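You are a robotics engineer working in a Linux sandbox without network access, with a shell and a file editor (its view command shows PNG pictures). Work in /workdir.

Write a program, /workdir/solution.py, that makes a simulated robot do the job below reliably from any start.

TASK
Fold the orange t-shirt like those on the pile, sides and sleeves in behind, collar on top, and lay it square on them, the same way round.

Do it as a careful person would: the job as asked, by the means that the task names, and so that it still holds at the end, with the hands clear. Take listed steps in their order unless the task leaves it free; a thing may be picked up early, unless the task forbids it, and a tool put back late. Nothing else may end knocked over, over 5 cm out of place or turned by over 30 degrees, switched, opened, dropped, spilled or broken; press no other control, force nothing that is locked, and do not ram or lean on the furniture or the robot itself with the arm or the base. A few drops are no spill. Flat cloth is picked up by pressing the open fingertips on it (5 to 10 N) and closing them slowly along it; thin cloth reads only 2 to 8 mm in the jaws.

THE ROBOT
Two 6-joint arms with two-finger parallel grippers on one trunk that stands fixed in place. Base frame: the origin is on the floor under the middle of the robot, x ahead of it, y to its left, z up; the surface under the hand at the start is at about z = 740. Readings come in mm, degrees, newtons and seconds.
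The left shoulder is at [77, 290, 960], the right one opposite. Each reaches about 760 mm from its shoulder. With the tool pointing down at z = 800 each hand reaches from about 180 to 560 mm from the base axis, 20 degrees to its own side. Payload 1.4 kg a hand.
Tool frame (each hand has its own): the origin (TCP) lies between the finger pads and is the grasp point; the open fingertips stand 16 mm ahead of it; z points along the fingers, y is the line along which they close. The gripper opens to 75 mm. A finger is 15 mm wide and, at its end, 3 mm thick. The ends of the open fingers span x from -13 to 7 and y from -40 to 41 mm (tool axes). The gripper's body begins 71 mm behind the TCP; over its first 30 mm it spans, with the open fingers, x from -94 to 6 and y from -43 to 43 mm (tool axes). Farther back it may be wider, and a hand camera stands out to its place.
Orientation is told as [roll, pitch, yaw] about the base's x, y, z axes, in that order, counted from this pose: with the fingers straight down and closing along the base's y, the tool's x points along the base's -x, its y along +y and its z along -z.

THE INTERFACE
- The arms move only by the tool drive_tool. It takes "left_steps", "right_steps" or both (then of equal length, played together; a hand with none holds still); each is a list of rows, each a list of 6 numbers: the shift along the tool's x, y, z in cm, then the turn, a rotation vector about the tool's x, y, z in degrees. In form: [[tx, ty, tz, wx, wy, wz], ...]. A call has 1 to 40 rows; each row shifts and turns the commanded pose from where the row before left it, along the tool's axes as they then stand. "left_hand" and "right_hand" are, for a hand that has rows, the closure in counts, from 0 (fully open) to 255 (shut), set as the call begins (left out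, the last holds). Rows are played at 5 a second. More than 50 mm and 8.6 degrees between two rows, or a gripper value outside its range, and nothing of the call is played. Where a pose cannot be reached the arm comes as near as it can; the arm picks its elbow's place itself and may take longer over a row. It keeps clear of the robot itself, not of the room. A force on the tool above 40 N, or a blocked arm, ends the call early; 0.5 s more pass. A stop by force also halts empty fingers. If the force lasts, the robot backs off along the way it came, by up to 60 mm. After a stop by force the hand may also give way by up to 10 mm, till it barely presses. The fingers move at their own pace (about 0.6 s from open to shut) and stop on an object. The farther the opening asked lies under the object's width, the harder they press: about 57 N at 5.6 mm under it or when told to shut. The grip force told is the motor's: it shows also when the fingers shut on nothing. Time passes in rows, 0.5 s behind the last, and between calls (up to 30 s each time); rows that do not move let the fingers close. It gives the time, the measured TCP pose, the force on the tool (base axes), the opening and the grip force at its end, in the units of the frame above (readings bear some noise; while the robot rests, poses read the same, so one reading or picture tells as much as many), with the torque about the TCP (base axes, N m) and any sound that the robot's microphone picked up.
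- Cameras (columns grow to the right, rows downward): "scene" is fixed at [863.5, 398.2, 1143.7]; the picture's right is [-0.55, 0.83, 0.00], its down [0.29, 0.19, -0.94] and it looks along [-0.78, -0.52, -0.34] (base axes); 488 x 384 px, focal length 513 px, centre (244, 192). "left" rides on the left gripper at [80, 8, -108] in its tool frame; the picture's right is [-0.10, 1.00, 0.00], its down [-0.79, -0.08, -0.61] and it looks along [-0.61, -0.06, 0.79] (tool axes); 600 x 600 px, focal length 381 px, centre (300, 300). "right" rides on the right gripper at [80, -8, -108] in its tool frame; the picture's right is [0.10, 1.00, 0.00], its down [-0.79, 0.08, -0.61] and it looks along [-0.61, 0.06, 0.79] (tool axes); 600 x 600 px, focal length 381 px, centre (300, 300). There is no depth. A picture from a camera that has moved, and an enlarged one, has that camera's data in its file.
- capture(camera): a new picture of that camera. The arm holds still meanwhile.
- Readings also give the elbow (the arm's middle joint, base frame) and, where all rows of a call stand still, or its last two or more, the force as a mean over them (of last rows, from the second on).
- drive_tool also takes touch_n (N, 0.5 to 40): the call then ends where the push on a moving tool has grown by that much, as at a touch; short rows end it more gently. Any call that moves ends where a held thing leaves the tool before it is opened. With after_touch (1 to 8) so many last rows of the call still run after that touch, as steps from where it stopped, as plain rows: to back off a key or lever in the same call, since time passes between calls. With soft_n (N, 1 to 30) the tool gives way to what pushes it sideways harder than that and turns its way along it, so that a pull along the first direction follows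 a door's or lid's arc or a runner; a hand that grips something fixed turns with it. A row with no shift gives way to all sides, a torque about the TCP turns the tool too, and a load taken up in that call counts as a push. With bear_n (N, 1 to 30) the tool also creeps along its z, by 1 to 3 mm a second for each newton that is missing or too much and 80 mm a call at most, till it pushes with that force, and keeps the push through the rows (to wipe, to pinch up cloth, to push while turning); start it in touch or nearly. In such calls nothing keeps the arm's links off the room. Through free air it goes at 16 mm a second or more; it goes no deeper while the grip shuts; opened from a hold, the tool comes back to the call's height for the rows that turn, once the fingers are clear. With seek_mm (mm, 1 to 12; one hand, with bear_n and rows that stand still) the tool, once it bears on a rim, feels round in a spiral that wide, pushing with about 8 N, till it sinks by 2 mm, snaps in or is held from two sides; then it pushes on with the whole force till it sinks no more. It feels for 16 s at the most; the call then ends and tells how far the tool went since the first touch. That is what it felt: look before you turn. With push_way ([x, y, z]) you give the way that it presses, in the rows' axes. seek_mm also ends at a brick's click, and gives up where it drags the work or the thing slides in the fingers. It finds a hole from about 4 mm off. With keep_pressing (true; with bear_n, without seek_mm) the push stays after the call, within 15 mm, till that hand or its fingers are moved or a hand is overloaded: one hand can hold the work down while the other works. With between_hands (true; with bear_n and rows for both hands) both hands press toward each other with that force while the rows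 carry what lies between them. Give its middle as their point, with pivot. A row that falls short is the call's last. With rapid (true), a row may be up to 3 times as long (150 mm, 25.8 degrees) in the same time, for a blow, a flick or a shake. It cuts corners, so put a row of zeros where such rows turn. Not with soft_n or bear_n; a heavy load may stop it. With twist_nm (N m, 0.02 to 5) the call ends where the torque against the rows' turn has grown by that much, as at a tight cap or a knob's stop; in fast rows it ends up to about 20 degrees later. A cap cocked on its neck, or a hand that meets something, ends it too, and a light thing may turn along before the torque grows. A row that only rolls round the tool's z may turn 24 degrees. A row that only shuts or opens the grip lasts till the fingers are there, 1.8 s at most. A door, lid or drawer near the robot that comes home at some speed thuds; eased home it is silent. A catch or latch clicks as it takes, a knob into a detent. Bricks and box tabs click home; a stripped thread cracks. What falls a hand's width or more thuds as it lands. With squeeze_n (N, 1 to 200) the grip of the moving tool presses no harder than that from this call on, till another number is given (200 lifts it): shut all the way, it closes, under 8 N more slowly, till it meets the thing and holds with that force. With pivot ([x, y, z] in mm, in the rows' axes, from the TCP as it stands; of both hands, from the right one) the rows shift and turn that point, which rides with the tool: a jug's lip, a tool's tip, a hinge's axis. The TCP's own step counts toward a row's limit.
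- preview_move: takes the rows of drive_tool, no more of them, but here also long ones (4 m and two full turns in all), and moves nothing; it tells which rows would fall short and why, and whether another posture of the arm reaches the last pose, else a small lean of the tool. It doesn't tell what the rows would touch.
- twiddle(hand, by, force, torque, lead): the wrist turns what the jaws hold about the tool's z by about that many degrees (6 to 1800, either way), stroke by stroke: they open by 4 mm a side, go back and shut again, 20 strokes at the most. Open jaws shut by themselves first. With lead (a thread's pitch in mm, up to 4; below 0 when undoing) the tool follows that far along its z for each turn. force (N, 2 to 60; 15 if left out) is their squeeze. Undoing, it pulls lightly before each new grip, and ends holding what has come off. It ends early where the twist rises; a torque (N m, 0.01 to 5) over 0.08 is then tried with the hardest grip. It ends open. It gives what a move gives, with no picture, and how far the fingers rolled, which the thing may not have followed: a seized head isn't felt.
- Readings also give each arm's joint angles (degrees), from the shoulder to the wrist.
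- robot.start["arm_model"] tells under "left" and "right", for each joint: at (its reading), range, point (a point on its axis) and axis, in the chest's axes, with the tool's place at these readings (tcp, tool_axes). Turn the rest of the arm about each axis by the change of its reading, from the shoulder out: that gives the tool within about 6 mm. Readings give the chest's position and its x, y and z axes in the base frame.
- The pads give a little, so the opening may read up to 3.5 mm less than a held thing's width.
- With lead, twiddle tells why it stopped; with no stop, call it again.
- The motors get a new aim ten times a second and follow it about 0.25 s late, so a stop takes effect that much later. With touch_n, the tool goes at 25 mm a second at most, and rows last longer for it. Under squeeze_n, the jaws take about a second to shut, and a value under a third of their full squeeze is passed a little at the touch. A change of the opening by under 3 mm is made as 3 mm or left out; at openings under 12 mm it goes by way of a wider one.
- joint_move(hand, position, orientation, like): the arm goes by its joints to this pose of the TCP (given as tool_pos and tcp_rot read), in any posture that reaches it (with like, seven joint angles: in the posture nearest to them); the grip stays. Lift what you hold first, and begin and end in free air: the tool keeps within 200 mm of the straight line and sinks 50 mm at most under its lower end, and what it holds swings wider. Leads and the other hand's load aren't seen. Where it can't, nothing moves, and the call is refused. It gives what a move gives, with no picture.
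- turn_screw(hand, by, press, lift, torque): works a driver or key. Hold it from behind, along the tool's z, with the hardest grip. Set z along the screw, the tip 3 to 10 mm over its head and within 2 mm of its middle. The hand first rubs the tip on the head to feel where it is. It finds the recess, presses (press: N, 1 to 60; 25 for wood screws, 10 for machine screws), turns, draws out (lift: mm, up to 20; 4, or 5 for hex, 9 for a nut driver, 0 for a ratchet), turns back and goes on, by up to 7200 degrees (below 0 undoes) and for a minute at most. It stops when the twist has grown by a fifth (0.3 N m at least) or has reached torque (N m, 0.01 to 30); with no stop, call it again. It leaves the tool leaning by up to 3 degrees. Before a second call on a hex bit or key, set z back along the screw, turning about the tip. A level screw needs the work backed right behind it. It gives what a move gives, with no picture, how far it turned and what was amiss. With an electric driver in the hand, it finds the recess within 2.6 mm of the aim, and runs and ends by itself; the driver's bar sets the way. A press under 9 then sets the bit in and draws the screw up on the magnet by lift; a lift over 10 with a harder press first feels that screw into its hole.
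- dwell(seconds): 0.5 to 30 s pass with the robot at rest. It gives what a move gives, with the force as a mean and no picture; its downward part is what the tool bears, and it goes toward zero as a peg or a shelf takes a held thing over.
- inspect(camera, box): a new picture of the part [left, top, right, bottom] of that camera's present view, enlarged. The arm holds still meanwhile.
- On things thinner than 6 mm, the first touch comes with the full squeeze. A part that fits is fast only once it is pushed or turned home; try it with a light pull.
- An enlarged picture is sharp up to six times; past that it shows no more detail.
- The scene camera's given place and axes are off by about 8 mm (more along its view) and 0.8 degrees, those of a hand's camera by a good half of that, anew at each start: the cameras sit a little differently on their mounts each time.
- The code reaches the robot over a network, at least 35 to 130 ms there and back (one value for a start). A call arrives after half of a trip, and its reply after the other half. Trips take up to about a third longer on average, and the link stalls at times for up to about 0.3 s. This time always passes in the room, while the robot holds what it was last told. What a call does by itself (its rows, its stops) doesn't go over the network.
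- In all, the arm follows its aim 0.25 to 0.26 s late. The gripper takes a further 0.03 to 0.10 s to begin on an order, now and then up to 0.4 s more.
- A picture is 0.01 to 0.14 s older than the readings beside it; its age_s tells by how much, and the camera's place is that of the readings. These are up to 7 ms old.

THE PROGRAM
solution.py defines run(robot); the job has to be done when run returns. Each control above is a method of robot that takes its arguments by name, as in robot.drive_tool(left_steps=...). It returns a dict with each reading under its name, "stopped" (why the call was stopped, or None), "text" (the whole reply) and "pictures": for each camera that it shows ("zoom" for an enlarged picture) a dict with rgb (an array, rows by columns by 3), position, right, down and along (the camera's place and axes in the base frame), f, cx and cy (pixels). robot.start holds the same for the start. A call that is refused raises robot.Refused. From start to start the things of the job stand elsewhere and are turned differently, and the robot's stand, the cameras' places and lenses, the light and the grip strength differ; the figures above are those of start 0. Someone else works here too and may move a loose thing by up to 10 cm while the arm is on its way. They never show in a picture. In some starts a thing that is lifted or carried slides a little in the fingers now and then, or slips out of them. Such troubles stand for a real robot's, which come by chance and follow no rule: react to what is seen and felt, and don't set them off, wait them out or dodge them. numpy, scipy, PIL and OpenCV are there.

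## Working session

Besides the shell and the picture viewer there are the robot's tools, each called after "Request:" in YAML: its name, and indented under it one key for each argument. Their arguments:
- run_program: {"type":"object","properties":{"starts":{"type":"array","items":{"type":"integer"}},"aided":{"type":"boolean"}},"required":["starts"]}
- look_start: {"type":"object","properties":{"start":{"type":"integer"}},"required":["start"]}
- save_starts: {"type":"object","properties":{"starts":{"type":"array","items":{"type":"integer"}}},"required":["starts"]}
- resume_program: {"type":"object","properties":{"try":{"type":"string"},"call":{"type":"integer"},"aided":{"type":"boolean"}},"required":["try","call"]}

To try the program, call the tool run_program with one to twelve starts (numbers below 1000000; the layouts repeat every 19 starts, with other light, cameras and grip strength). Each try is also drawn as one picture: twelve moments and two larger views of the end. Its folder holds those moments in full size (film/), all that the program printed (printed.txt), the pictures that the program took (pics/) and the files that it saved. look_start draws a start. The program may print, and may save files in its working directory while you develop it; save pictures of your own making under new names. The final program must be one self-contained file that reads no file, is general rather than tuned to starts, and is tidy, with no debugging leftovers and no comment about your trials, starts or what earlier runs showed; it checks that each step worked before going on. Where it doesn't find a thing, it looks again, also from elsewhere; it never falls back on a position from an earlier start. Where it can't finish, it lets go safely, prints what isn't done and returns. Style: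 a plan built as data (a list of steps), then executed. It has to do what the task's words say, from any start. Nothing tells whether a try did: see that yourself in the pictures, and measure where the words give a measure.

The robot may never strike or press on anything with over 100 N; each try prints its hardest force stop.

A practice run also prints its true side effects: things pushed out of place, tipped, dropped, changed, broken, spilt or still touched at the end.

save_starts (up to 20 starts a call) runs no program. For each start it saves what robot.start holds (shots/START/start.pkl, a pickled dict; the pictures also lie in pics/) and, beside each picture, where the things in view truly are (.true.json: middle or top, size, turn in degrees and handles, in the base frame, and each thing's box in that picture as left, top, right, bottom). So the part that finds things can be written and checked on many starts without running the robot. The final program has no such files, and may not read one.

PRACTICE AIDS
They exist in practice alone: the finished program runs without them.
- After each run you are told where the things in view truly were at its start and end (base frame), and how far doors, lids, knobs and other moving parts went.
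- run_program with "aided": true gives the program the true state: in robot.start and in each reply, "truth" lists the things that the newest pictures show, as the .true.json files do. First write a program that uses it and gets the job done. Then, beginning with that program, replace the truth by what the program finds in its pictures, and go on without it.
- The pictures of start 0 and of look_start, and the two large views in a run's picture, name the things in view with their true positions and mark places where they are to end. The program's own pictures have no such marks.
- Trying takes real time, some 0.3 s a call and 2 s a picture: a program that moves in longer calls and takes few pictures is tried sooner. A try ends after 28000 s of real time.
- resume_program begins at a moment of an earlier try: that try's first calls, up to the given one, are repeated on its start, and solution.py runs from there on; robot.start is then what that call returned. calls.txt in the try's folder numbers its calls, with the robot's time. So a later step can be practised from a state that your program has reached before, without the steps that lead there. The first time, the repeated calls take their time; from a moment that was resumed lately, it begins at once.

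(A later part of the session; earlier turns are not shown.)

```bash
cd /workdir && wc -l src/*.py && cat src/plan.py && cat src/job.py
```

```text
  283 src/cal.py
  263 src/carry.py
  564 src/job.py
  182 src/kin.py
  111 src/look.py
   34 src/plan.py
  254 src/rig.py
  230 src/shirt.py
 1921 total

# ---------------------------------------------------------------- the plan

Step = collections.namedtuple("Step", "aim action is_done tries")

PLAN = [
    Step("find the pile", Job.survey, lambda job: job.work_place is not None, 3),
    Step("find the shirt", Job.find_shirt, lambda job: job.shirt is not None, 12),
    Step("slide the pile aside, if it is in the way", Job.slide_pile_aside, Job.has_free_table, 40),
    Step("spread the shirt out, print up", Job.spread, Job.is_spread, 36),
    Step("fold one side and its sleeve in behind", Job.fold_first_side, lambda job: job.sides_are_folded(1), 14),
    Step("fold the other side and its sleeve in behind", Job.fold_second_side, lambda job: job.sides_are_folded(2), 11),
    Step("slide the pile nearer, if both hands cannot reach it", Job.slide_pile_nearer, Job.pile_is_in_reach, 40),
    Step("fold the shirt in half and lay it square on the pile", Job.fold_and_lay, lambda job: job.laid, 8),
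    Step("leave the pile where it stood", Job.slide_pile_back, lambda job: job.laid and job.pile_is_in_place(), 20),
]
TIDYING = [Step("leave the pile where it stood", Job.slide_pile_back, Job.pile_is_in_place, 10)]


def execute(plan, job):
    """Always goes on from the last step whose result is there to be seen; gives the steps that are left undone."""
    tries = collections.Counter()
    while True:
        left = list(itertools.takewhile(lambda step: not step.is_done(job), plan[::-1]))[::-1]
        if not left or any(tries[step] >= step.tries for step in left):
            return left
        tries[left[0]] += 1
        job.attempt(left[0].action)


def run(robot):
    job = Job(robot)
    left = execute(PLAN, job)[:-1] + execute(TIDYING, job)
    print("Not done: " + "; ".join(step.aim for step in left) if left else "The shirt lies folded on the pile.")
# ---------------------------------------------------------------- the folds, as ways for the hands

HELD_EDGE, HANGING_HEIGHT = 406.0, 465.0
FOLD_ENDS = np.array([43.0, 400.0])
WORK_HEADINGS = np.r_[16, 24, 32:99:6]


def moved(places, shift=0.0, stretch=0.0):
    apart = unit(places["left"] - places["right"]) if stretch else 0.0
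    return {hand: place + shift + SIDE[hand] * apart * stretch / 2 for hand, place in places.items()}


def side_fold_way(places, inward, z, sizes=(1.0, 1.0)):
    """Lifts the fold line till the side hangs free, and brings it back so that the side goes under."""
    sizes, stations = dict(zip(places, sizes)), [station(places, z, 3)]
    for shift, height, stretch, care in ((40, 100, 28, 0.3), (150, 188, 42, 0.1), (145, 170, 44, 0.1), (70, 92, 46, 0.3), (-4, 13, 46, 2)):
        spots = reachable(moved({hand: places[hand] + inward * shift * sizes[hand] for hand in HANDS}, 0, stretch), z + max(height, 32))
        far = {hand: distance(hand, spots[hand]) > reach_at(z) + 6 for hand in HANDS}
        stations.append(station(spots, {hand: z + max(height * sizes[hand], 32 * far[hand]) for hand in HANDS}, care))
    return stations


def carried_fold_way(places, inward, new_places, new_inward, z):
    """The same fold, but the whole shirt is lifted by its line and laid out anew in another place."""
    sag = norm(new_places["left"] - new_places["right"]) - norm(places["left"] - places["right"])
    stops = [(moved(places, 0, sag - 10), inward, 90, 365)] + [
        (new_places, new_inward, shift, height) for shift, height in ((365, 365), (358, 322), (280, 228))]
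    hanging = [station(reachable(moved(spots, towards * shift, 46), z + height), z + height, 0.05)
               for spots, towards, shift, height in stops]
    return side_fold_way(places, inward, z)[:2] + hanging + side_fold_way(new_places, new_inward, z)[3:]


def spreading_way(frame, width, z):
    """Sets the lower end of the hanging shirt down and draws it out, so that the held edge ends at the frame's hem."""
    line = frame.angle + (90 if frame.up[0] > 0 else -90)
    return [station(reachable(abreast(frame.place([down, 0]), line, width), z + height), z + height, care) for down, height, care in
            ((-50, HANGING_HEIGHT, 0.1), (-45, 415, 0.1), (200, 205, 0.1), (340, 78, 0.3), (HELD_EDGE, 22, 1))]


def half_fold_way(places, z):
    """Lifts the strip by its middle till both halves hang; the growing tilt of the fingers keeps the sleeves in."""
    return [station(moved(places, 0, stretch), z + height, care, tilt)
            for height, stretch, care, tilt in ((0, 0, 6, 44), (110, 6, 2, 58), (265, 10, 2, 74))]


def laying_way(width, pile):
    """Sets the hanging collar down at the pile's collar and lays the rest toward its other end."""
    return [station(abreast(pile.frame.place([down, pile.box[1].mean()]), pile.frame.angle + 90, width), pile.top + height, care, tilt)
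            for down, height, care, tilt in
            ((11, 268, 1, 76), (11, 246, 1, 76), (7, 220, 1, 76), (92, 140, 1, 70), (167, 64, 1, 52), (204, 26, 2.5, 44))]


def laying_margin(pile, shifts=0.0):
    """How far within the reach of both hands the pile stands, or would stand after those shifts."""
    margins = []
    for hand in HANDS:
        first, last = (pile.frame.place([down, 50 * SIDE[hand]]) + shifts for down in (10, 207))
        margins += [790 - distance(hand, first), 700 - distance(hand, last), trunk_distance(at_height(last, 860.0)) - 70]
    return np.min(margins, 0)


def work_area(table, pile):
    """The middle of what both hands reach, a little to the side where the table is and the pile is not."""
    spots = np.array([[450.0, 130.0], [450.0, -130.0]])
    return spots[(10 * np.minimum(table.inside(spots), 100) + pile.gap(spots)).argmax()]


def handy_place(pile, table, taken=(), room=20.0, excess=0.0):
    """The pile, shifted as little as it takes for both hands to reach it (but for an excess) and to leave room at the places taken."""
    shifts = grid(np.arange(-600, 601, 5), np.arange(-600, 601, 5))
    lacks = [30 - excess - laying_margin(pile, shifts)] + [room - pile.gap(place - shifts) for place in taken]
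    lacks += [lack for corner in pile.corners(0)[:4, :2] for lack in (
        -2 * table.inside(corner + shifts), np.minimum(*(distance(hand, corner + shifts) for hand in HANDS)) - 740 - excess)]
    return pile.shifted(shifts[(20 * np.maximum(lacks, 0).sum(0) + norm(shifts)).argmin()])


def place_aside(pile, table):
    """The pile, shifted if it stands where the shirt is to be spread."""
    middle = work_area(table, pile)
    return pile if pile.gap(middle) > 85 else handy_place(pile, table, [middle], 280, 65)


def reach_at(z):
    return np.interp(z, [762, 770, 790, 810, 850, 900, 1000, 1100, 1250], [662, 690, 700, 728, 760, 776, 776, 762, 705])


def reachable(places, z):
    """The places, moved (together, if that will do) till the hands reach them at that height, clear of the trunk."""
    shifts = grid(np.arange(-240, 241, 6), np.arange(-240, 241, 6))

    def least_shift(spots):
        lacks = [lack for hand, spot in spots.items() for lack in (
            distance(hand, spot + shifts) - reach_at(z), 180 - distance(hand, spot + shifts),
            50 - trunk_distance(at_height(spot + shifts, 860.0)))]
        return shifts[(8 * np.maximum(lacks, 0).sum(0) + norm(shifts)).argmin()]

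    return {hand: place + least_shift({hand: place}) for hand, place in moved(places, least_shift(places)).items()}


def best_frames(angles, margins_of):
    """For each heading the cost and the frame in which a list of margins (mm) is met best; the cheapest first."""
    middles, found = grid(np.arange(260, 600, 10), np.arange(-350, 450, 10)), []
    for angle in angles:
        margins = margins_of(lambda *own: middles + Frame((0, 0), angle, MIDDLE).place(own), angle)
        cost = sum(np.exp(np.minimum(-margin / 14, 30)) for margin in margins)
        found.append((cost.min(), Frame(middles[cost.argmin()], angle, MIDDLE)))
    return sorted(found, key=lambda one: one[0])


def fold_hands(angle):
    """The hands that take a fold line's collar end and hem end, for a shirt with that heading."""
    return HANDS if way(angle)[1] > 0 else HANDS[::-1]


def first_side(angle):
    return 1 if way(angle)[1] > 0 else -1


def fold_places(frame, line, hands):
    """Where those hands take the ends of a fold line, and the direction from it to the shirt's middle."""
    return dict(zip(hands, frame.place(line))), -np.sign(line[0][1]) * frame.left


def find_work_place(table, pile):
    """The frame in which the shirt is best folded: on the table, off the pile and with all folds in reach."""
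    pile = place_aside(pile, table)
    later = pile if laying_margin(pile) > 0 else handy_place(pile, table)

    def gap(places):
        return np.minimum(pile.gap(places), later.gap(places))

    def margins_of(at, angle):
        (upper, lower), first = fold_hands(angle), first_side(angle)
        yield from (pinch_margin(upper, at(45, -76 * first), angle), pinch_margin(lower, at(400, -76 * first), angle),
                    pinch_margin(upper, at(20, 76 * first), angle), at(425, 76 * first)[:, 0] - 212,
                    table.inside(at(400, -76 * first)) - 25, 3 * (table.inside(at(100, 85 * first)) - 14),
                    gap(at(212, 0)) - 190, gap(at(424, 0)) - 20, 150 - np.abs(at(212, 0)[:, 1]), 50 - abs(angle))
        for side, hand in zip((1, -1), HANDS):
            yield from (pinch_margin(hand, at(220, 55 * side), angle + 90), table.inside(at(424, 90 * side)) + 22,
                        table.inside(at(20, 90 * side)) + 12, table.inside(at(424, BODY_SIDE * side)) + 70,
                        pile.gap(at(424, 130 * side)), gap(at(424, 90 * side)) - 25, gap(at(15, 90 * side)) - 25,
                        pile.gap(at(280, 130 * side)), pile.gap(at(150, 200 * side)))

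    checked = []
    for cost, frame in best_frames(np.r_[WORK_HEADINGS, -WORK_HEADINGS], margins_of):
        side, z = -first_side(frame.angle), pile.bottom
        ways = (side_fold_way(*fold_places(frame, [[45, 76 * side], [400, 76 * side]], fold_hands(frame.angle)), z),
                half_fold_way({hand: frame.place([220, 55 * SIDE[hand]]) for hand in HANDS}, z))
        try:
            checked.append((cost + sum(Carry(stations, pile.floor).cost for stations in ways) / 3, frame))
        except Trouble:
            continue
        if len(checked) == 4:
            break
    if not checked:
        raise Trouble("there is no place where both hands could fold the shirt")
    return min(checked, key=lambda one: one[0])[1]


def spreading_places(table, pile, width, toward, slant):
    """Frames in which to lay the shirt out, toward the robot or away, with its loose end slanting to a side (or 0)."""
    def margins_of(at, angle):
        for hand in HANDS:
            side = SIDE[hand] if toward else -SIDE[hand]
            first, last = at(-45, side * width / 2), at(HELD_EDGE, side * width / 2)
            yield from (reach_at(pile.bottom + 430) + 10 - distance(hand, first), distance(hand, first) - 170, first[:, 0] - 180,
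                        reach_at(pile.bottom + 22) - distance(hand, last), distance(hand, last) - 200, last[:, 0] - 225,
                        pile.gap(last) - 35, pile.gap(at(212, 205 * side)), pile.gap(at(60, 205 * side)),
                        pile.gap(at(212 + 90 * side, 0)) - 100, table.inside(last) + 10, table.inside(at(20, 90 * side)),
                        pinch_margin(hand, at(30, 130 * side)), 355 * way(angle)[1] * slant - 100 * abs(slant))

    return [frame for _, frame in best_frames(np.arange(-30, 31, 5) + (0 if toward else 180), margins_of)[:5]]


# ---------------------------------------------------------------- the job

class Unseen(Trouble):
    """The shirt is in none of the shots."""


class Job:
    def __init__(self, robot):
        self.rig = Rig(robot)
        self.table = self.pile = self.pile_as_found = self.work_place = self.shirt = self.strip = self.top_print = None
        self.folded, self.trailing, self.edges_held = [], None, []
        self.on_pile = self.laid = False
        self.first_folds = self.lays = self.slides = 0

    @property
    def z(self):
        return self.rig.table_z

    # ---- looking

    def survey(self):
        """Looks the table over, calibrates the hands on it and finds the pile and the shirt."""
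        rig, shots = self.rig, []
        if not rig.calibration.shots:
            shots += [rig.shot_of(hand, rig.robot.start["pictures"][hand]) for hand in HANDS]
        rig.travel(dict.fromkeys(HANDS, OVERLOOK), FULL_OPENING)
        shots += [rig.shoot(hand) for hand in HANDS]
        for ahead, aside in ((430, 280), (200, 600), (750, 200)):
            for side in (1, -1):
                shots += look_at(rig, around((ahead, aside * side), 380))
            rig.calibration.refine()
            table, view = Table(shots, self.z), TopView(shots, TABLE_CHART, self.z + 35)
            patches = [Cloth(view, mask) for mask in patches_of(view, table)[:3]]
            for patch in sorted(patches, key=lambda cloth: -cloth.print_score):
                try:
                    self.pile, self.table = Pile(rig, patch.middle, table), table
                except Trouble:
                    continue
                self.work_place = find_work_place(self.table, self.pile)
                return
        raise Trouble("the pile is not to be seen")

    def find_shirt(self):
        """Looks for the shirt on the table; where it is not there, it lies on the pile and is taken off again."""
        if not self.on_pile:
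            with contextlib.suppress(Unseen):
                return self.look(self.work_place.place(MIDDLE), 300)
        self.on_pile = False
        self.fetch(self.pile.frame.place(grid([120, 185], [-45, 0, 45])), self.pile.top + 12)

    def shirt_in(self, shots, chart):
        view = TopView(shots, chart, self.z + 6 + 4 * len(self.folded), self.pile.corners(9))
        masks = [mask for mask in patches_of(view, self.table) if cv2.erode(mask.astype(np.uint8), disc(26 / chart.step)).any()]
        if not masks:
            raise Unseen("the shirt is not to be seen")
        return Cloth(view, masks[0], self.folded)

    def look(self, centre, radius):
        """Finds the shirt about that place, with more shots for as long as a part of its rim is out of sight."""
        shots, wanted, self.shirt = [], around(centre, radius), None
        for elsewhere in ((430, 300), (430, -300), (650, 0), None):
            shots += look_at(self.rig, wanted)
            self.pile.follow(shots[-2:])
            try:
                rough = self.shirt_in(shots, TABLE_CHART)
            except Unseen:
                if elsewhere is None:
                    raise
                wanted = around(elsewhere, 380)
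                continue
            self.shirt = self.shirt_in(shots, chart_around(rough.middle, 400))
            unseen = self.shirt.unseen_rim()
< truncated lines 291-319 >
...     if len(self.edges_held) < 2 or self.edges_held[-1] == 0 or not self.band_is_flat():
            return False
        held, first = self.edges_held[-1], first_side(self.work_place.angle)
        least = {held: 120 if held == first else 85}
        return all(self.side_is_spread(side, least.get(side, max(146 - 2 * len(self.edges_held), 120))) for side in (1, -1))

    def heap_floor(self, places):
        """How high the pile, or the shirt while it is crumpled, may reach at these places."""
        shirt = self.shirt
        height = np.interp(shirt.mask.sum() * shirt.chart.step ** 2, [60000, 100000], [38, 0])
        return np.maximum(self.pile.floor(places), self.z + np.minimum(shirt.chart.read(shirt.depth, places), height))

    def free_rim(self):
        """Places just inside the shirt's rim where the fingers can press on the table."""
        points = self.shirt.inset(18)
        points = points[self.in_the_open(points, 14)]
        if not len(points):
            raise Trouble("no part of the shirt lies free on the table")
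        return points

    def corner_pairs(self, leading=None, width=150, line=None, limit=np.inf):
        """Places for the hands, the best first: the two corners that lead in a direction, or else the cloth's two ends.

        They lie at least that width apart; with a line, the left hand's place lies that far along it from the other.
        To lead beyond the limit is of no account.
        """
        points = self.free_rim()
        lines = points[:, None] - points
        merit = norm(lines)
        fits = (np.outer(*(pinch_margin(hand, points) > 0 for hand in HANDS)) & (lines[..., 1] > -0.35 * norm(lines))
                & ((norm(lines) if line is None else lines @ line) > width))
        if leading is not None:
            lead = np.minimum(points @ leading, limit)
            merit = lead[:, None] + lead + (0.8 if line is None else 1.3) * np.abs(lines @ across(leading))
            fits &= merit > merit.max(initial=-np.inf) - 120
        for _ in range(6):
            if fits.any():
                pair = points[list(np.unravel_index(np.where(fits, merit + 0.05 * lines[..., 1], -np.inf).argmax(), fits.shape))]
                fits &= ~np.outer(*(norm(points - place) < 25 for place in pair))
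                yield dict(zip(HANDS, pair))

    def holds(self):
        """Edges of the shirt with places for the hands, the best first: its sides (1 and -1) and its hem (0) take turns."""
        frame, first = self.shirt.frame, first_side(self.work_place.angle)
        if frame:
            easier, used = 1 if frame.left[1] > 0 else -1, self.edges_held[-2:] or self.folded[:1]
            for edge in sorted((first * easier, -first * easier, 0), key=lambda one: (one in used[-1:], one in used)):
                pairs = (self.corner_pairs(edge * frame.left, 220, first * frame.up, edge * frame.left @ frame.origin + 128)
                         if edge else self.corner_pairs(-frame.up))
                yield from ((edge, places) for places in pairs)
        if self.trailing is not None:
            for leading in (self.trailing, across(self.trailing), -across(self.trailing)):
                yield from ((None, places) for places in self.corner_pairs(leading, width=240))
        yield from ((None, places) for places in self.corner_pairs())

    def pull_taut(self, stop):
        """Moves the hands apart till the cloth pulls on them, and gives the width at which it just hangs straight."""
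        rig = self.rig
        widths = np.arange(stop[4], 640, 35)
        carry = Carry([np.r_[stop[:4], width, stop[5:]] for width in widths], self.pile.floor, 90, HANDS, rig.held(HANDS))
        for index, width in enumerate(widths):
            if index:
                carry.go_to(rig, index)
            pull = (rig.force("right") - rig.force("left"))[:2] @ way(stop[3]) / 2
            if pull > 2.6:
                break
        return width - min(45, 9 * max(pull - 1.5, 0))

    def spread(self):
        """Takes the shirt up by two corners, lets it hang and lays it out with its print on top."""
        rig, shirt, z = self.rig, self.shirt, self.z
        above = np.array([430.0, self.work_place.place(MIDDLE)[1] / 2])
        for edge, places in self.holds():
            hanging = abreast(above, 90, norm(places["left"] - places["right"]) - 20)
            try:
                carry = Carry([station(places, z, 1), station(places, z + 150, 0.1), station(hanging, z + HANGING_HEIGHT, 0.5)],
                              self.heap_floor, 90)
                break
            except Trouble:
                continue
        else:
            return self.fetch(self.free_rim(), z)
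        self.edges_held.append(edge)
        self.folded, self.trailing = [], None
        top_faces_away = (carry.stations[0, :2] - shirt.middle) @ across(way(carry.stations[0, 3])) > 0
        carry.pick_up(rig, 38)
        carry.go_to(rig, -1)
        width = self.pull_taut(carry.stations[-1])
        frames = spreading_places(self.table, self.pile, width, top_faces_away == shirt.front_up,
                                  first_side(self.work_place.angle) * (edge == 0))
        hanging = station(abreast(above, 90, width), z + HANGING_HEIGHT)
        carry = first_carry(([hanging] + spreading_way(frame, width, z) for frame in frames), self.pile.floor, 90, HANDS, rig.held(HANDS))
        carry.lay_down(rig, 30)
        first, last = carry.stations[[1, -1], :2]
        self.trailing = unit(first - last)
        self.look(last + 200 * self.trailing, 320)

    # ---- folding

    def sides_are_folded(self, count):
        def is_right(side):
            if side not in self.folded:
                return self.side_is_spread(side, max(138 - 3 * self.first_folds, 115))
            return all(abs(self.shirt.edge(side, down) - STRIP_SIDE) < 22 for down in range(60, 390, 40))

        return len(self.folded) == count and self.band_is_flat() and is_right(1) and is_right(-1)

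    def fold_first_side(self):
        """Folds a side, with its sleeve, in behind while it takes the shirt to the work place."""
        side, half = first_side(self.work_place.angle), self.pile.size[1] / 2
        if abs(wrap(self.shirt.frame.angle - self.work_place.angle)) > 105:
            return self.spread()
        self.first_folds += 1
        self.tuck_under(side, [half - 20 + side * np.clip(self.shirt.print_offset[1], -6, 6), half - 17], self.work_place)

    def fold_second_side(self):
        side, width = -self.folded[0], self.pile.size[1]
        self.tuck_under(side, [width - less - np.mean([self.shirt.edge(-side, down) for down in downs])
                               for less, downs in ((26, (70, 110, 150)), (26, (290, 330, 370)))])

    def tuck_under(self, side, outs, new_frame=None):
        """Folds a side under, along a line that lies that far out at the collar and at the hem."""
        hands, outs = fold_hands(self.work_place.angle), side * np.array(outs)
        ends = np.array([self.shirt.ends(out)[end] for end, out in enumerate(outs)]) + [22, -24]

        def way_from(insets):
            here = fold_places(self.shirt.frame, np.c_[ends + insets, outs], hands)
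            if new_frame is None:
                return side_fold_way(*here, self.z, (1.06, 0.76))
            return carried_fold_way(*here, *fold_places(new_frame, np.c_[FOLD_ENDS + insets, outs], hands), self.z)

        try:
            if not np.all(np.abs(ends - FOLD_ENDS) < 45):
                raise Trouble("the fold line is not laid out")
            carry = first_carry(map(way_from, ((0, 0), (18, 0), (0, -18), (36, 0), (0, -36))), self.pile.floor)
        except Trouble:
            return self.spread()
        carry.pick_up(self.rig, 44)
        self.trailing, self.edges_held = None, [side] if new_frame else []
        carry.lay_down(self.rig, 20)
        self.folded = [side] if new_frame else [-side, side]
        self.look((new_frame or self.shirt.frame).place(MIDDLE), 290)

    def half_fold_carry(self):
        shirt, pile = self.shirt, self.pile
        down = shirt.ends(0)[0] - OUTLINE[0, 0] + pile.size[0] + 2

        def way_from(inset):
            places = {hand: shirt.frame.place([down, SIDE[hand] * (shirt.edge(SIDE[hand], down) - inset)]) for hand in HANDS}
            lift = half_fold_way(places, self.z)
            return lift + laying_way(lift[-1][4], pile)

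        return first_carry(map(way_from, (36, 30, 24)), pile.floor, easy=32)

    def fold_and_lay(self):
        """Lifts the strip by its middle, so that the lower half goes behind, and lays it on the pile."""
        rig = self.rig
        self.follow_pile()
        try:
            carry = self.half_fold_carry()
        except Trouble:
            return self.slide_pile_nearer() if laying_margin(self.pile) < 20 else self.spread()
        carry.pick_up(rig, 68, ALL_LAYERS)
        if min(map(rig.width, HANDS)) < ALL_LAYERS:
            raise Trouble("the hands have not got all layers of the shirt")
        self.folded, self.strip, self.shirt = [], self.shirt, None
        carry.go_to(rig, 2, 140)
        carry.go_to(rig, 4, 140)
        carry.trim(rig)
        carry.lay_down(rig, sweep=-32 * self.pile.frame.up)
        self.on_pile, self.first_folds, self.lays = True, 0, self.lays + 1
        self.inspect()

    def faults(self):
        """How the shirt on the pile differs from a neat one, each measure as a share of what may pass."""
        pile = self.pile
        shots = [shot for side in (-55, 55) for shot in look_at(self.rig, around(pile.middle + side * pile.frame.left, 135))]
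        height, self.top_print = locate_print(shots, pile.middle, pile.top + 30)
        if self.top_print is None:
            return [np.inf]
        frame = self.strip.frame.carried(self.strip.print_frame, self.top_print)
        view = TopView(shots, chart_around(pile.middle, 260), pile.top + 18)
        rim = rim_of(patches_of(view, self.table)[0], view.chart)[0]
        collar, chest = pile.frame.own(frame.place([OUTLINE[0], PRINT_MIDDLE])) - [OUTLINE[0], PRINT_MIDDLE]
        return np.abs([(height - pile.top - 27) / 16, wrap(frame.angle - pile.frame.angle) / 8, collar[1] / 20,
                       chest[1] / 20, (chest[0] + 2) / 21, pile.gap(rim).max() / 20])

    def inspect(self, allowance=0.0):
        self.laid = max(self.faults()) < 0.95 + 0.1 * self.lays + allowance

    # ---- a pile that is in the way or out of reach

    def follow_pile(self, shift=(0.0, 0.0)):
        """Finds the pile again by the print on its top, after about that shift."""
        pile = self.pile
        for share, radius in ((1, 190), (0.4, 190), (0, 260)):
            likely = pile.shifted(share * np.array(shift))
            height, top_print = locate_print(look_at(self.rig, around(likely.middle, radius)),
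                                             likely.frame.place(PRINT_MIDDLE), pile.top + 35 * self.on_pile)
            if top_print:
                break
        else:
            raise Trouble("the pile is not to be seen")
        if self.on_pile:
            pile.frame, self.top_print = pile.frame.carried(self.top_print or top_print, top_print), top_print
        else:
            pile.frame, pile.top = top_print, height

    def slide_pile(self, goal):
        """Gives the pile a push toward the goal; where no hand gets behind it, it is drawn along by its top."""
        self.pile_as_found = self.pile_as_found or self.pile.shifted(0.0)
        self.slides += 1
        shift = (0.0, 0.0)
        try:
            shift = push(self.rig, self.pile, goal)
        except OutOfReach:
            if self.on_pile:
                raise
            shift = drag(self.rig, self.pile, goal)
        finally:
            self.follow_pile(shift)

    def parking_place(self):
        return place_aside(self.pile_as_found or self.pile, self.table)

    def has_free_table(self):
        return self.shirt is not None and norm(self.pile.middle - self.parking_place().middle) < 12 + 3 * self.slides

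    def slide_pile_aside(self):
        self.slide_pile(self.parking_place())

    def pile_is_in_reach(self):
        return self.sides_are_folded(2) and laying_margin(self.pile) > (15 if self.pile_as_found else 0)

    def slide_pile_nearer(self):
        self.slide_pile(handy_place(self.pile, self.table, self.shirt.rim[::8]))

    def pile_is_in_place(self):
        return not self.pile_as_found or norm(self.pile.middle - self.pile_as_found.middle) < 22

    def slide_pile_back(self):
        self.slide_pile(self.pile_as_found)
        if self.laid and self.pile_is_in_place():
            self.inspect(0.4)

    # ---- after trouble

    def fetch(self, points, z):
        """Takes the shirt by one of these points with one hand, where both cannot get at it."""
        merits = {hand: np.minimum(pinch_margin(hand, points), 40) * 5 + norm(points - points.mean(0)) for hand in HANDS}
        hand = max(HANDS, key=lambda one: merits[one].max())
        place = points[merits[hand].argmax()]
        Carry([station({hand: place}, z + height) for height in (0, 60)], self.pile.floor, 0, (hand,)).pick_up(self.rig, 40)
        self.draw_out(hand)

    def draw_out(self, hand):
        """Lays what one hand holds out in a line across the work place."""
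        rig, middle = self.rig, self.work_place.place(MIDDLE)
        place, onward = pose_of(hand, rig.joints(hand))[0], way(62 * SIDE[hand])
        stops = [(place[:2], place[2] - self.z + 10), (place[:2], 380), (middle - 230 * onward, 500),
                 (middle - 230 * onward, 440), (middle, 220), (middle + 240 * onward, 30)]
        self.folded, self.trailing = [], None
        Carry([station(reachable({hand: spot}, self.z + height), self.z + height) for spot, height in stops],
              self.pile.floor, 0, (hand,), rig.held((hand,))).lay_down(rig, 36)
        self.look(middle, 340)

    def let_go(self, hands=HANDS):
        rig = self.rig
        rig.set_fingers(hands, 36)
        rig.follow({hand: shifted_if_possible(hand, rig.joints(hand)[None], 50 * UP) for hand in hands})

    def recover(self):
        """Puts down whatever the hands still hold, and looks again."""
        rig = self.rig
        holding = [hand for hand in HANDS[::-1] if holds_cloth(rig, hand) and rig.tip(hand)[2] > self.z + 40][:1]
        self.let_go([hand for hand in HANDS if hand not in holding])
        if holding:
            rig.travel({OTHER[holding[0]]: PARKED})
            self.draw_out(holding[0])
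        elif self.work_place and not self.on_pile:
            self.look(self.work_place.place(MIDDLE), 340)

    def attempt(self, action):
        """Does a step; whatever goes wrong in it, the hands are to get free again."""
        for next_action in (action, Job.recover, Job.recover, Job.let_go):
            try:
                return next_action(self)
            except Exception as trouble:
                print("Trouble:", trouble)
                self.shirt = None
```

```bash
cd /workdir && cat src/carry.py
```

```text
# ---------------------------------------------------------------- handling cloth

STIFFNESS = np.array([100.0, 100.0, 135.0, 50.0, 35.0, 35.0])      # of the joints, N m a radian
PINCH_FORCE = -6.5 * UP
LEAST_CLOTH, THIN_PINCH, ALL_LAYERS = 0.7, 2.45, 4.4              # what the jaws read with that in them
PARKED = np.array([-70.0, -22.0, 100.0, 78.0, 90.0, 0.0])
HOVER = np.array([0.0, 0.0, 55.0, 0.0, 0.0, 0.0])


def shifted(hand, joints, shift):
    place, axes = pose_of(hand, joints)
    return joints_for(hand, place + shift, axes)


def shifted_if_possible(hand, track, shift):
    other = shifted(hand, track, shift)
    return np.where(slack(other)[:, None] > 1, other, track)


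def pressed(hand, joints, force):
    """The joint angles to ask for, so that the soft arm presses with that force at this pose."""
    levers = (pose_of(hand, joints + np.eye(6) * 0.1)[0] - pose_of(hand, joints)[0]) / math.radians(0.1) / 1000
    return joints + np.degrees(levers @ force / STIFFNESS)


def miss_of(rig, hand):
    """What the hand lacks of the place that it was sent to."""
    return np.clip(pose_of(hand, rig.joints(hand))[0] - rig.tip(hand), -15, 15)


def holds_cloth(rig, hand):
    return LEAST_CLOTH < rig.width(hand) < 17.0


def check_hold(rig, hands):
    for hand in hands:
        if not holds_cloth(rig, hand):
            raise Trouble(f"the {hand} hand holds no cloth")


def press_and_shut(rig, goals, opening):
    """Presses the open fingertips on the cloth and shuts them along it."""
    rig.follow({hand: shifted(hand, joints, 24 * UP)[None] for hand, joints in goals.items()}, opening=opening)
    skid = {hand: 9.0 * pose_of(hand, joints)[1][:, 2] * [1, 1, 0] for hand, joints in goals.items()}
    aims = {hand: shifted(hand, joints, miss_of(rig, hand) * [1, 1, 0.6] - skid[hand]) for hand, joints in goals.items()}
    rig.play({hand: np.array([shifted(hand, joints, 16 * UP), shifted(hand, joints, 5 * UP),
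                              pressed(hand, joints, PINCH_FORCE / 2), pressed(hand, joints, PINCH_FORCE)])
              for hand, joints in aims.items()})
    rig.set_fingers(goals, 0.0)
    rig.play({hand: np.array([aims[hand], shifted(hand, joints, 10 * UP)]) for hand, joints in goals.items()})


def pinch(rig, goals, opening, enough):
    """Pinches the cloth up; a hand that gets too little of it tries again with its fingers farther apart."""
    press_and_shut(rig, goals, opening)
    for wider in (12, 24):
        again = {hand: joints for hand, joints in goals.items() if rig.width(hand) < enough}
        if again:
            rig.set_fingers(again, 24.0)
            press_and_shut(rig, again, min(opening + wider, FULL_OPENING))
    check_hold(rig, goals)


def pinch_margin(hand, places, yaw=None):
    """Roughly how far the places lie within the hand's reach for a pinch with about that yaw."""
    twist = 0.0 if yaw is None else np.abs(wrap(yaw - outward(hand, places), 180)) - 15
    reach = np.interp(twist, [0, 30, 45, 60, 75, 90], [665, 648, 622, 592, 548, 518])
    from_trunk = trunk_distance(at_height(places, 860.0)) - 105
    return np.minimum(reach - distance(hand, places), np.minimum(from_trunk, distance(hand, places) - 200))


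def station(places, heights, care=0.0, tilt=0.0):
    """A stop on the hands' way: their middle, the line between them, how much their attitude matters, and their tilt."""
    heights = heights if isinstance(heights, dict) else dict.fromkeys(places, heights)
    ends = [at_height(places[hand], heights[hand]) for hand in HANDS if hand in places]
    line = ends[0] - ends[-1]
    return np.r_[np.mean(ends, 0), heading(line), norm(line[:2]), line[2], care, tilt]


def abreast(middle, angle, width):
    return {hand: middle + SIDE[hand] * way(angle) * width / 2 for hand in HANDS}


class Carry:
    """The way of one or both hands through stations; without twist the fingers close across the line between them.

    It begins with a pinch at the first station, unless the hands hold on already at the joint angles `held`.
    """

    def __init__(self, stations, floor, twist=0.0, hands=HANDS, held=None):
        self.stations = stations = np.array(stations)
        stations[:, 3] = np.unwrap(stations[:, 3], period=360)
        legs = np.abs(np.diff(stations, axis=0))
        self.marks = np.r_[0, np.cumsum(np.ceil((norm(legs[:, :3]) + legs[:, 4] / 2) / 90 + legs[:, 3] / 40 + 1e-6))].astype(int)
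        way_points = np.column_stack([np.interp(np.arange(self.marks[-1] + 1), self.marks, column) for column in stations.T])
        half = at_height(way(way_points[:, 3]) * way_points[:, 4:5], way_points[:, 5]) / 2
        paths = {hand: np.c_[way_points[:, :3] + SIDE[hand] * half, way_points[:, [3, 6, 7]] + [twist, 0, 0]] for hand in hands}
        plans, trouble = [], None
        for lead_in, pinches in [({hand: paths[hand][:1] for hand in hands}, [])] if held else self.approaches(paths):
            try:
                tracks, cost = plan_tracks({hand: np.vstack([lead_in[hand], path[1:], path[-1] + HOVER])
                                            for hand, path in paths.items()}, floor, held)
            except Trouble as refusal:
                trouble = refusal
                continue
            plans.append((cost + 4 * len(pinches[1:]), tracks, pinches))
            if stations[0, 4] > 240:
                break
        if not plans:
            raise trouble
        self.cost, self.tracks, self.pinches = min(plans, key=lambda plan: plan[0])
        self.marks += self.pinches[-1][0] if self.pinches else 0
        self.at = self.marks[0] if self.pinches else -1

    @staticmethod
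    def approaches(paths):
        """Waypoints up to the first station, and who pinches at which: together, or in turn."""
        yield {hand: [path[0] + HOVER, path[0]] for hand, path in paths.items()}, [(1, tuple(paths))]
        for first in paths if len(paths) == 2 else ():
            second, loose = OTHER[first], np.array([1, 1, 1, 1, 0.05, 1])
            here, there = paths[first][0], paths[second][0]
            waiting = [there * loose + [0, SIDE[second] * aside, height, 0, 0, 0] for aside, height in ((150, 150), (150, 150), (50, 90))]
            yield ({first: [here + HOVER, here] + [here * loose + HOVER / 5] * 3,
                    second: waiting + [there + HOVER, there]}, [(1, (first,)), (4, (second,))])

    def pick_up(self, rig, opening, enough=THIN_PINCH):
        rig.travel({hand: self.tracks[hand][0] if hand in self.tracks else PARKED for hand in HANDS}, opening)
        done = 0
        for index, hands in self.pinches:
            if index > done + 1:
                rig.follow({hand: track[np.r_[done + 1:index, index - (hand in hands)]] for hand, track in self.tracks.items()})
            pinch(rig, {hand: self.tracks[hand][index] for hand in hands}, opening, enough)
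            done = index

    def go_to(self, rig, stop, speed=TRAVEL_SPEED):
        rig.follow({hand: track[self.at + 1:self.marks[stop] + 1] for hand, track in self.tracks.items()}, speed)
        self.at = self.marks[stop]
        check_hold(rig, self.tracks)

    def trim(self, rig):
        """Shifts the rest of the way by what the hands lack of their places, but leaves the pull on the cloth as it is.

        Cloth leaves the jaws the way that it was pinched, so it hangs off to the side to which they have turned since.
        """
        misses = {hand: miss_of(rig, hand) for hand in HANDS}
        line = unit(rig.tip("left") - rig.tip("right"))
        pull = line * ((misses["left"] - misses["right"]) @ line) / 2
        axes = {hand: pose_of(hand, track)[1] for hand, track in self.tracks.items()}
        sway = np.mean([axes[hand] @ -axes[hand][index, 2] for index, hands in self.pinches for hand in hands], 0) @ line
        for hand, track in self.tracks.items():
            self.tracks[hand] = shifted_if_possible(hand, track, misses[hand] - SIDE[hand] * pull - np.outer(36 * sway, line))

    def lay_down(self, rig, opening=24.0, sweep=(0.0, 0.0)):
        """Goes to the end and draws the opened fingers off the cloth; a sweep tips the pinched ridge over that way."""
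        self.go_to(rig, -1)
        rig.set_fingers(self.tracks, opening)
        ways = {}
        for hand, track in self.tracks.items():
            back = -pose_of(hand, track[-2])[1][:, 2]
            shifts = np.outer([10, 28, 0], back) + np.outer([0.15, 1, 1], at_height(sweep, 0))
            ways[hand] = shifted_if_possible(hand, track[[-2, -2, -1]], shifts)
        rig.follow(ways)


def first_carry(options, *arguments, easy=np.inf):
    """The first of several lists of stations that the arms can follow with ease, or else the easiest."""
    found, trouble = [], Trouble("there is no way to take hold of the shirt")
    for stations in options:
        try:
            found.append(Carry(stations, *arguments))
        except Trouble as refusal:
            trouble = refusal
        if found and found[-1].cost < easy:
            break
    if not found:
        raise trouble
    return min(found, key=lambda carry: carry.cost + 3 * found.index(carry))


# ---------------------------------------------------------------- sliding the pile

STROKE_ATTITUDES = grid(np.arange(-180, 180, 10), [0, 10, 18, 24, 28, 32, 37, 43, 50], np.arange(-100, 101, 25))
HAND_CORNERS = np.vstack([grid([-97, 3], [-12, 12], [-87]) * share for share in (0.2, 0.4, 0.7)]       # from the fingertips
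                         + [grid([-97, -47, 3], [-43, 0, 43], [-87]), grid([50, 101], [-24, 24], [-100])])
PILE_GYRATION, PACKET_HEIGHT = 165.0, 50.0
DRAG_PRESS, DRAG_PULL = 12.0, 6.0


class OutOfReach(Trouble):
    """No hand can make a stroke."""


def stroke(points, floor, cost_of):
    """The hand, and its joint angles from above through the points and up again, in the attitude that costs least."""
    found = []
    for hand in HANDS:
        axes = attitude(*(STROKE_ATTITUDES + [outward(hand, points.mean(0)), 0, 0]).T)
        places = np.repeat(np.vstack([points[0], points, points[-1]])[:, None], len(axes), 1)
        places[[0, -1]] += 70 * UP - 40 * axes[..., 2]
        joints, costs = joints_for(hand, places, axes), cost_of(axes)
        fits = np.flatnonzero(np.isfinite(costs) & (slack(joints) > 3.0).all(0))
        found += [(costs[k] + 60 / slack(joints[:, k]).min(), hand, joints[:, k])
                  for k in fits[has_room(hand, joints[:, fits], floor).all(0)]]
    if not found:
        raise OutOfReach("no hand can slide the pile that way")
    return min(found, key=lambda one: one[0])[1:]


def drag(rig, pile, goal):
    """Presses the shut fingers on the pile, ahead of its middle and as upright as can be, and draws it along; gives the shift."""
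    shift = goal.middle - pile.middle
    spots, onward = pile.frame.place(grid(*(np.linspace(low + 36, high - 36, 15) for low, high in pile.box))), unit(shift)
    beyond = np.maximum(np.minimum(*(distance(hand, spots) for hand in HANDS)) - 656, 0)
    first = spots[(spots @ onward - 3 * np.abs((spots - pile.middle) @ across(onward)) - 6 * beyond).argmax()]
    hand, track = stroke(at_height(through([first, first + shift + 6 * onward], 8), pile.top), pile.floor,
                         lambda axes: 100 * norm(axes[:, :2, 2]))
    rig.travel({hand: track[0], OTHER[hand]: PARKED}, 0.0)
    rig.follow({hand: [shifted(hand, track[1], 20 * UP), track[1], pressed(hand, track[1], -DRAG_PRESS * UP)]}, 100)
    rig.follow({hand: [pressed(hand, joints, at_height(DRAG_PULL * onward, -DRAG_PRESS)) for joints in track[1:-1]]}, 50)
    rig.follow({hand: [pressed(hand, track[-2], -DRAG_PRESS * UP), shifted(hand, track[-2], 20 * UP), track[-1]]})
    return shift


def pushes(pile, goal):
    """Places on the pile's edges and short shifts that take it toward the goal; first those that keep it near at hand."""
    lack, found = goal.middle - pile.middle, []
    for axis, sign, slant, longest in itertools.product((0, 1), (1, -1), (0, 20), (85, 45)):
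        inward = sign * pile.frame.axes[axis]
        onward = turned(inward, np.clip(wrap(heading(lack) - heading(inward)), -slant, slant))
        shift = onward * min(lack @ onward, longest)
        turn_by = wrap(goal.frame.angle - pile.frame.angle) * (norm(shift) / norm(lack)) ** 2
        for offset in np.linspace(-1, 1, 13) * (pile.size[1 - axis] / 2 - 22) if lack @ inward > 10 else ():
            lever = offset * across(inward) - inward * pile.size[axis] / 2
            skew = turn_by - math.degrees(across(lever) @ shift / PILE_GYRATION ** 2)
            found.append((math.hypot(norm(lack - shift), 4 * skew) + 0.5 * norm(pile.middle + shift), pile.middle + lever, shift))
    return [one[1:] for one in sorted(found, key=lambda one: one[0])]


def pushing_stroke(pile, goal):
    """The best push that a hand can make so low, and leaning so far off, that it touches only the lowest shirt."""
    for first, shift in pushes(pile, goal):
        def overhang(axes):
            corners = at_height(first, pile.bottom) + HAND_CORNERS @ axes.transpose(0, 2, 1)
            depth = np.minimum(-pile.gap(corners), pile.top + PACKET_HEIGHT - corners[..., 2]).max(1)
            return np.where(depth < 4, np.maximum(depth, -8), np.inf)

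        back = -30 * unit(shift)
        line = np.vstack([through([first + back, first + shift], 4), first + shift + back])
        with contextlib.suppress(OutOfReach):
            return *stroke(at_height(line, pile.bottom + 5), lambda _: pile.bottom, overhang), shift
    raise OutOfReach("no hand can push the pile that way")


def push(rig, pile, goal):
    """Pushes the pile a part of its way to the goal, and gives the shift."""
    hand, track, shift = pushing_stroke(pile, goal)
    rig.travel({hand: track[0], OTHER[hand]: PARKED}, 0.0)
    rig.follow({hand: [shifted(hand, track[1], 10 * UP)]}, 120)
    for part in track[1:4], track[4:-1]:
        rig.follow({hand: shifted(hand, part, miss_of(rig, hand))}, 50)
    rig.follow({hand: track[-1:]})
    return shift
```

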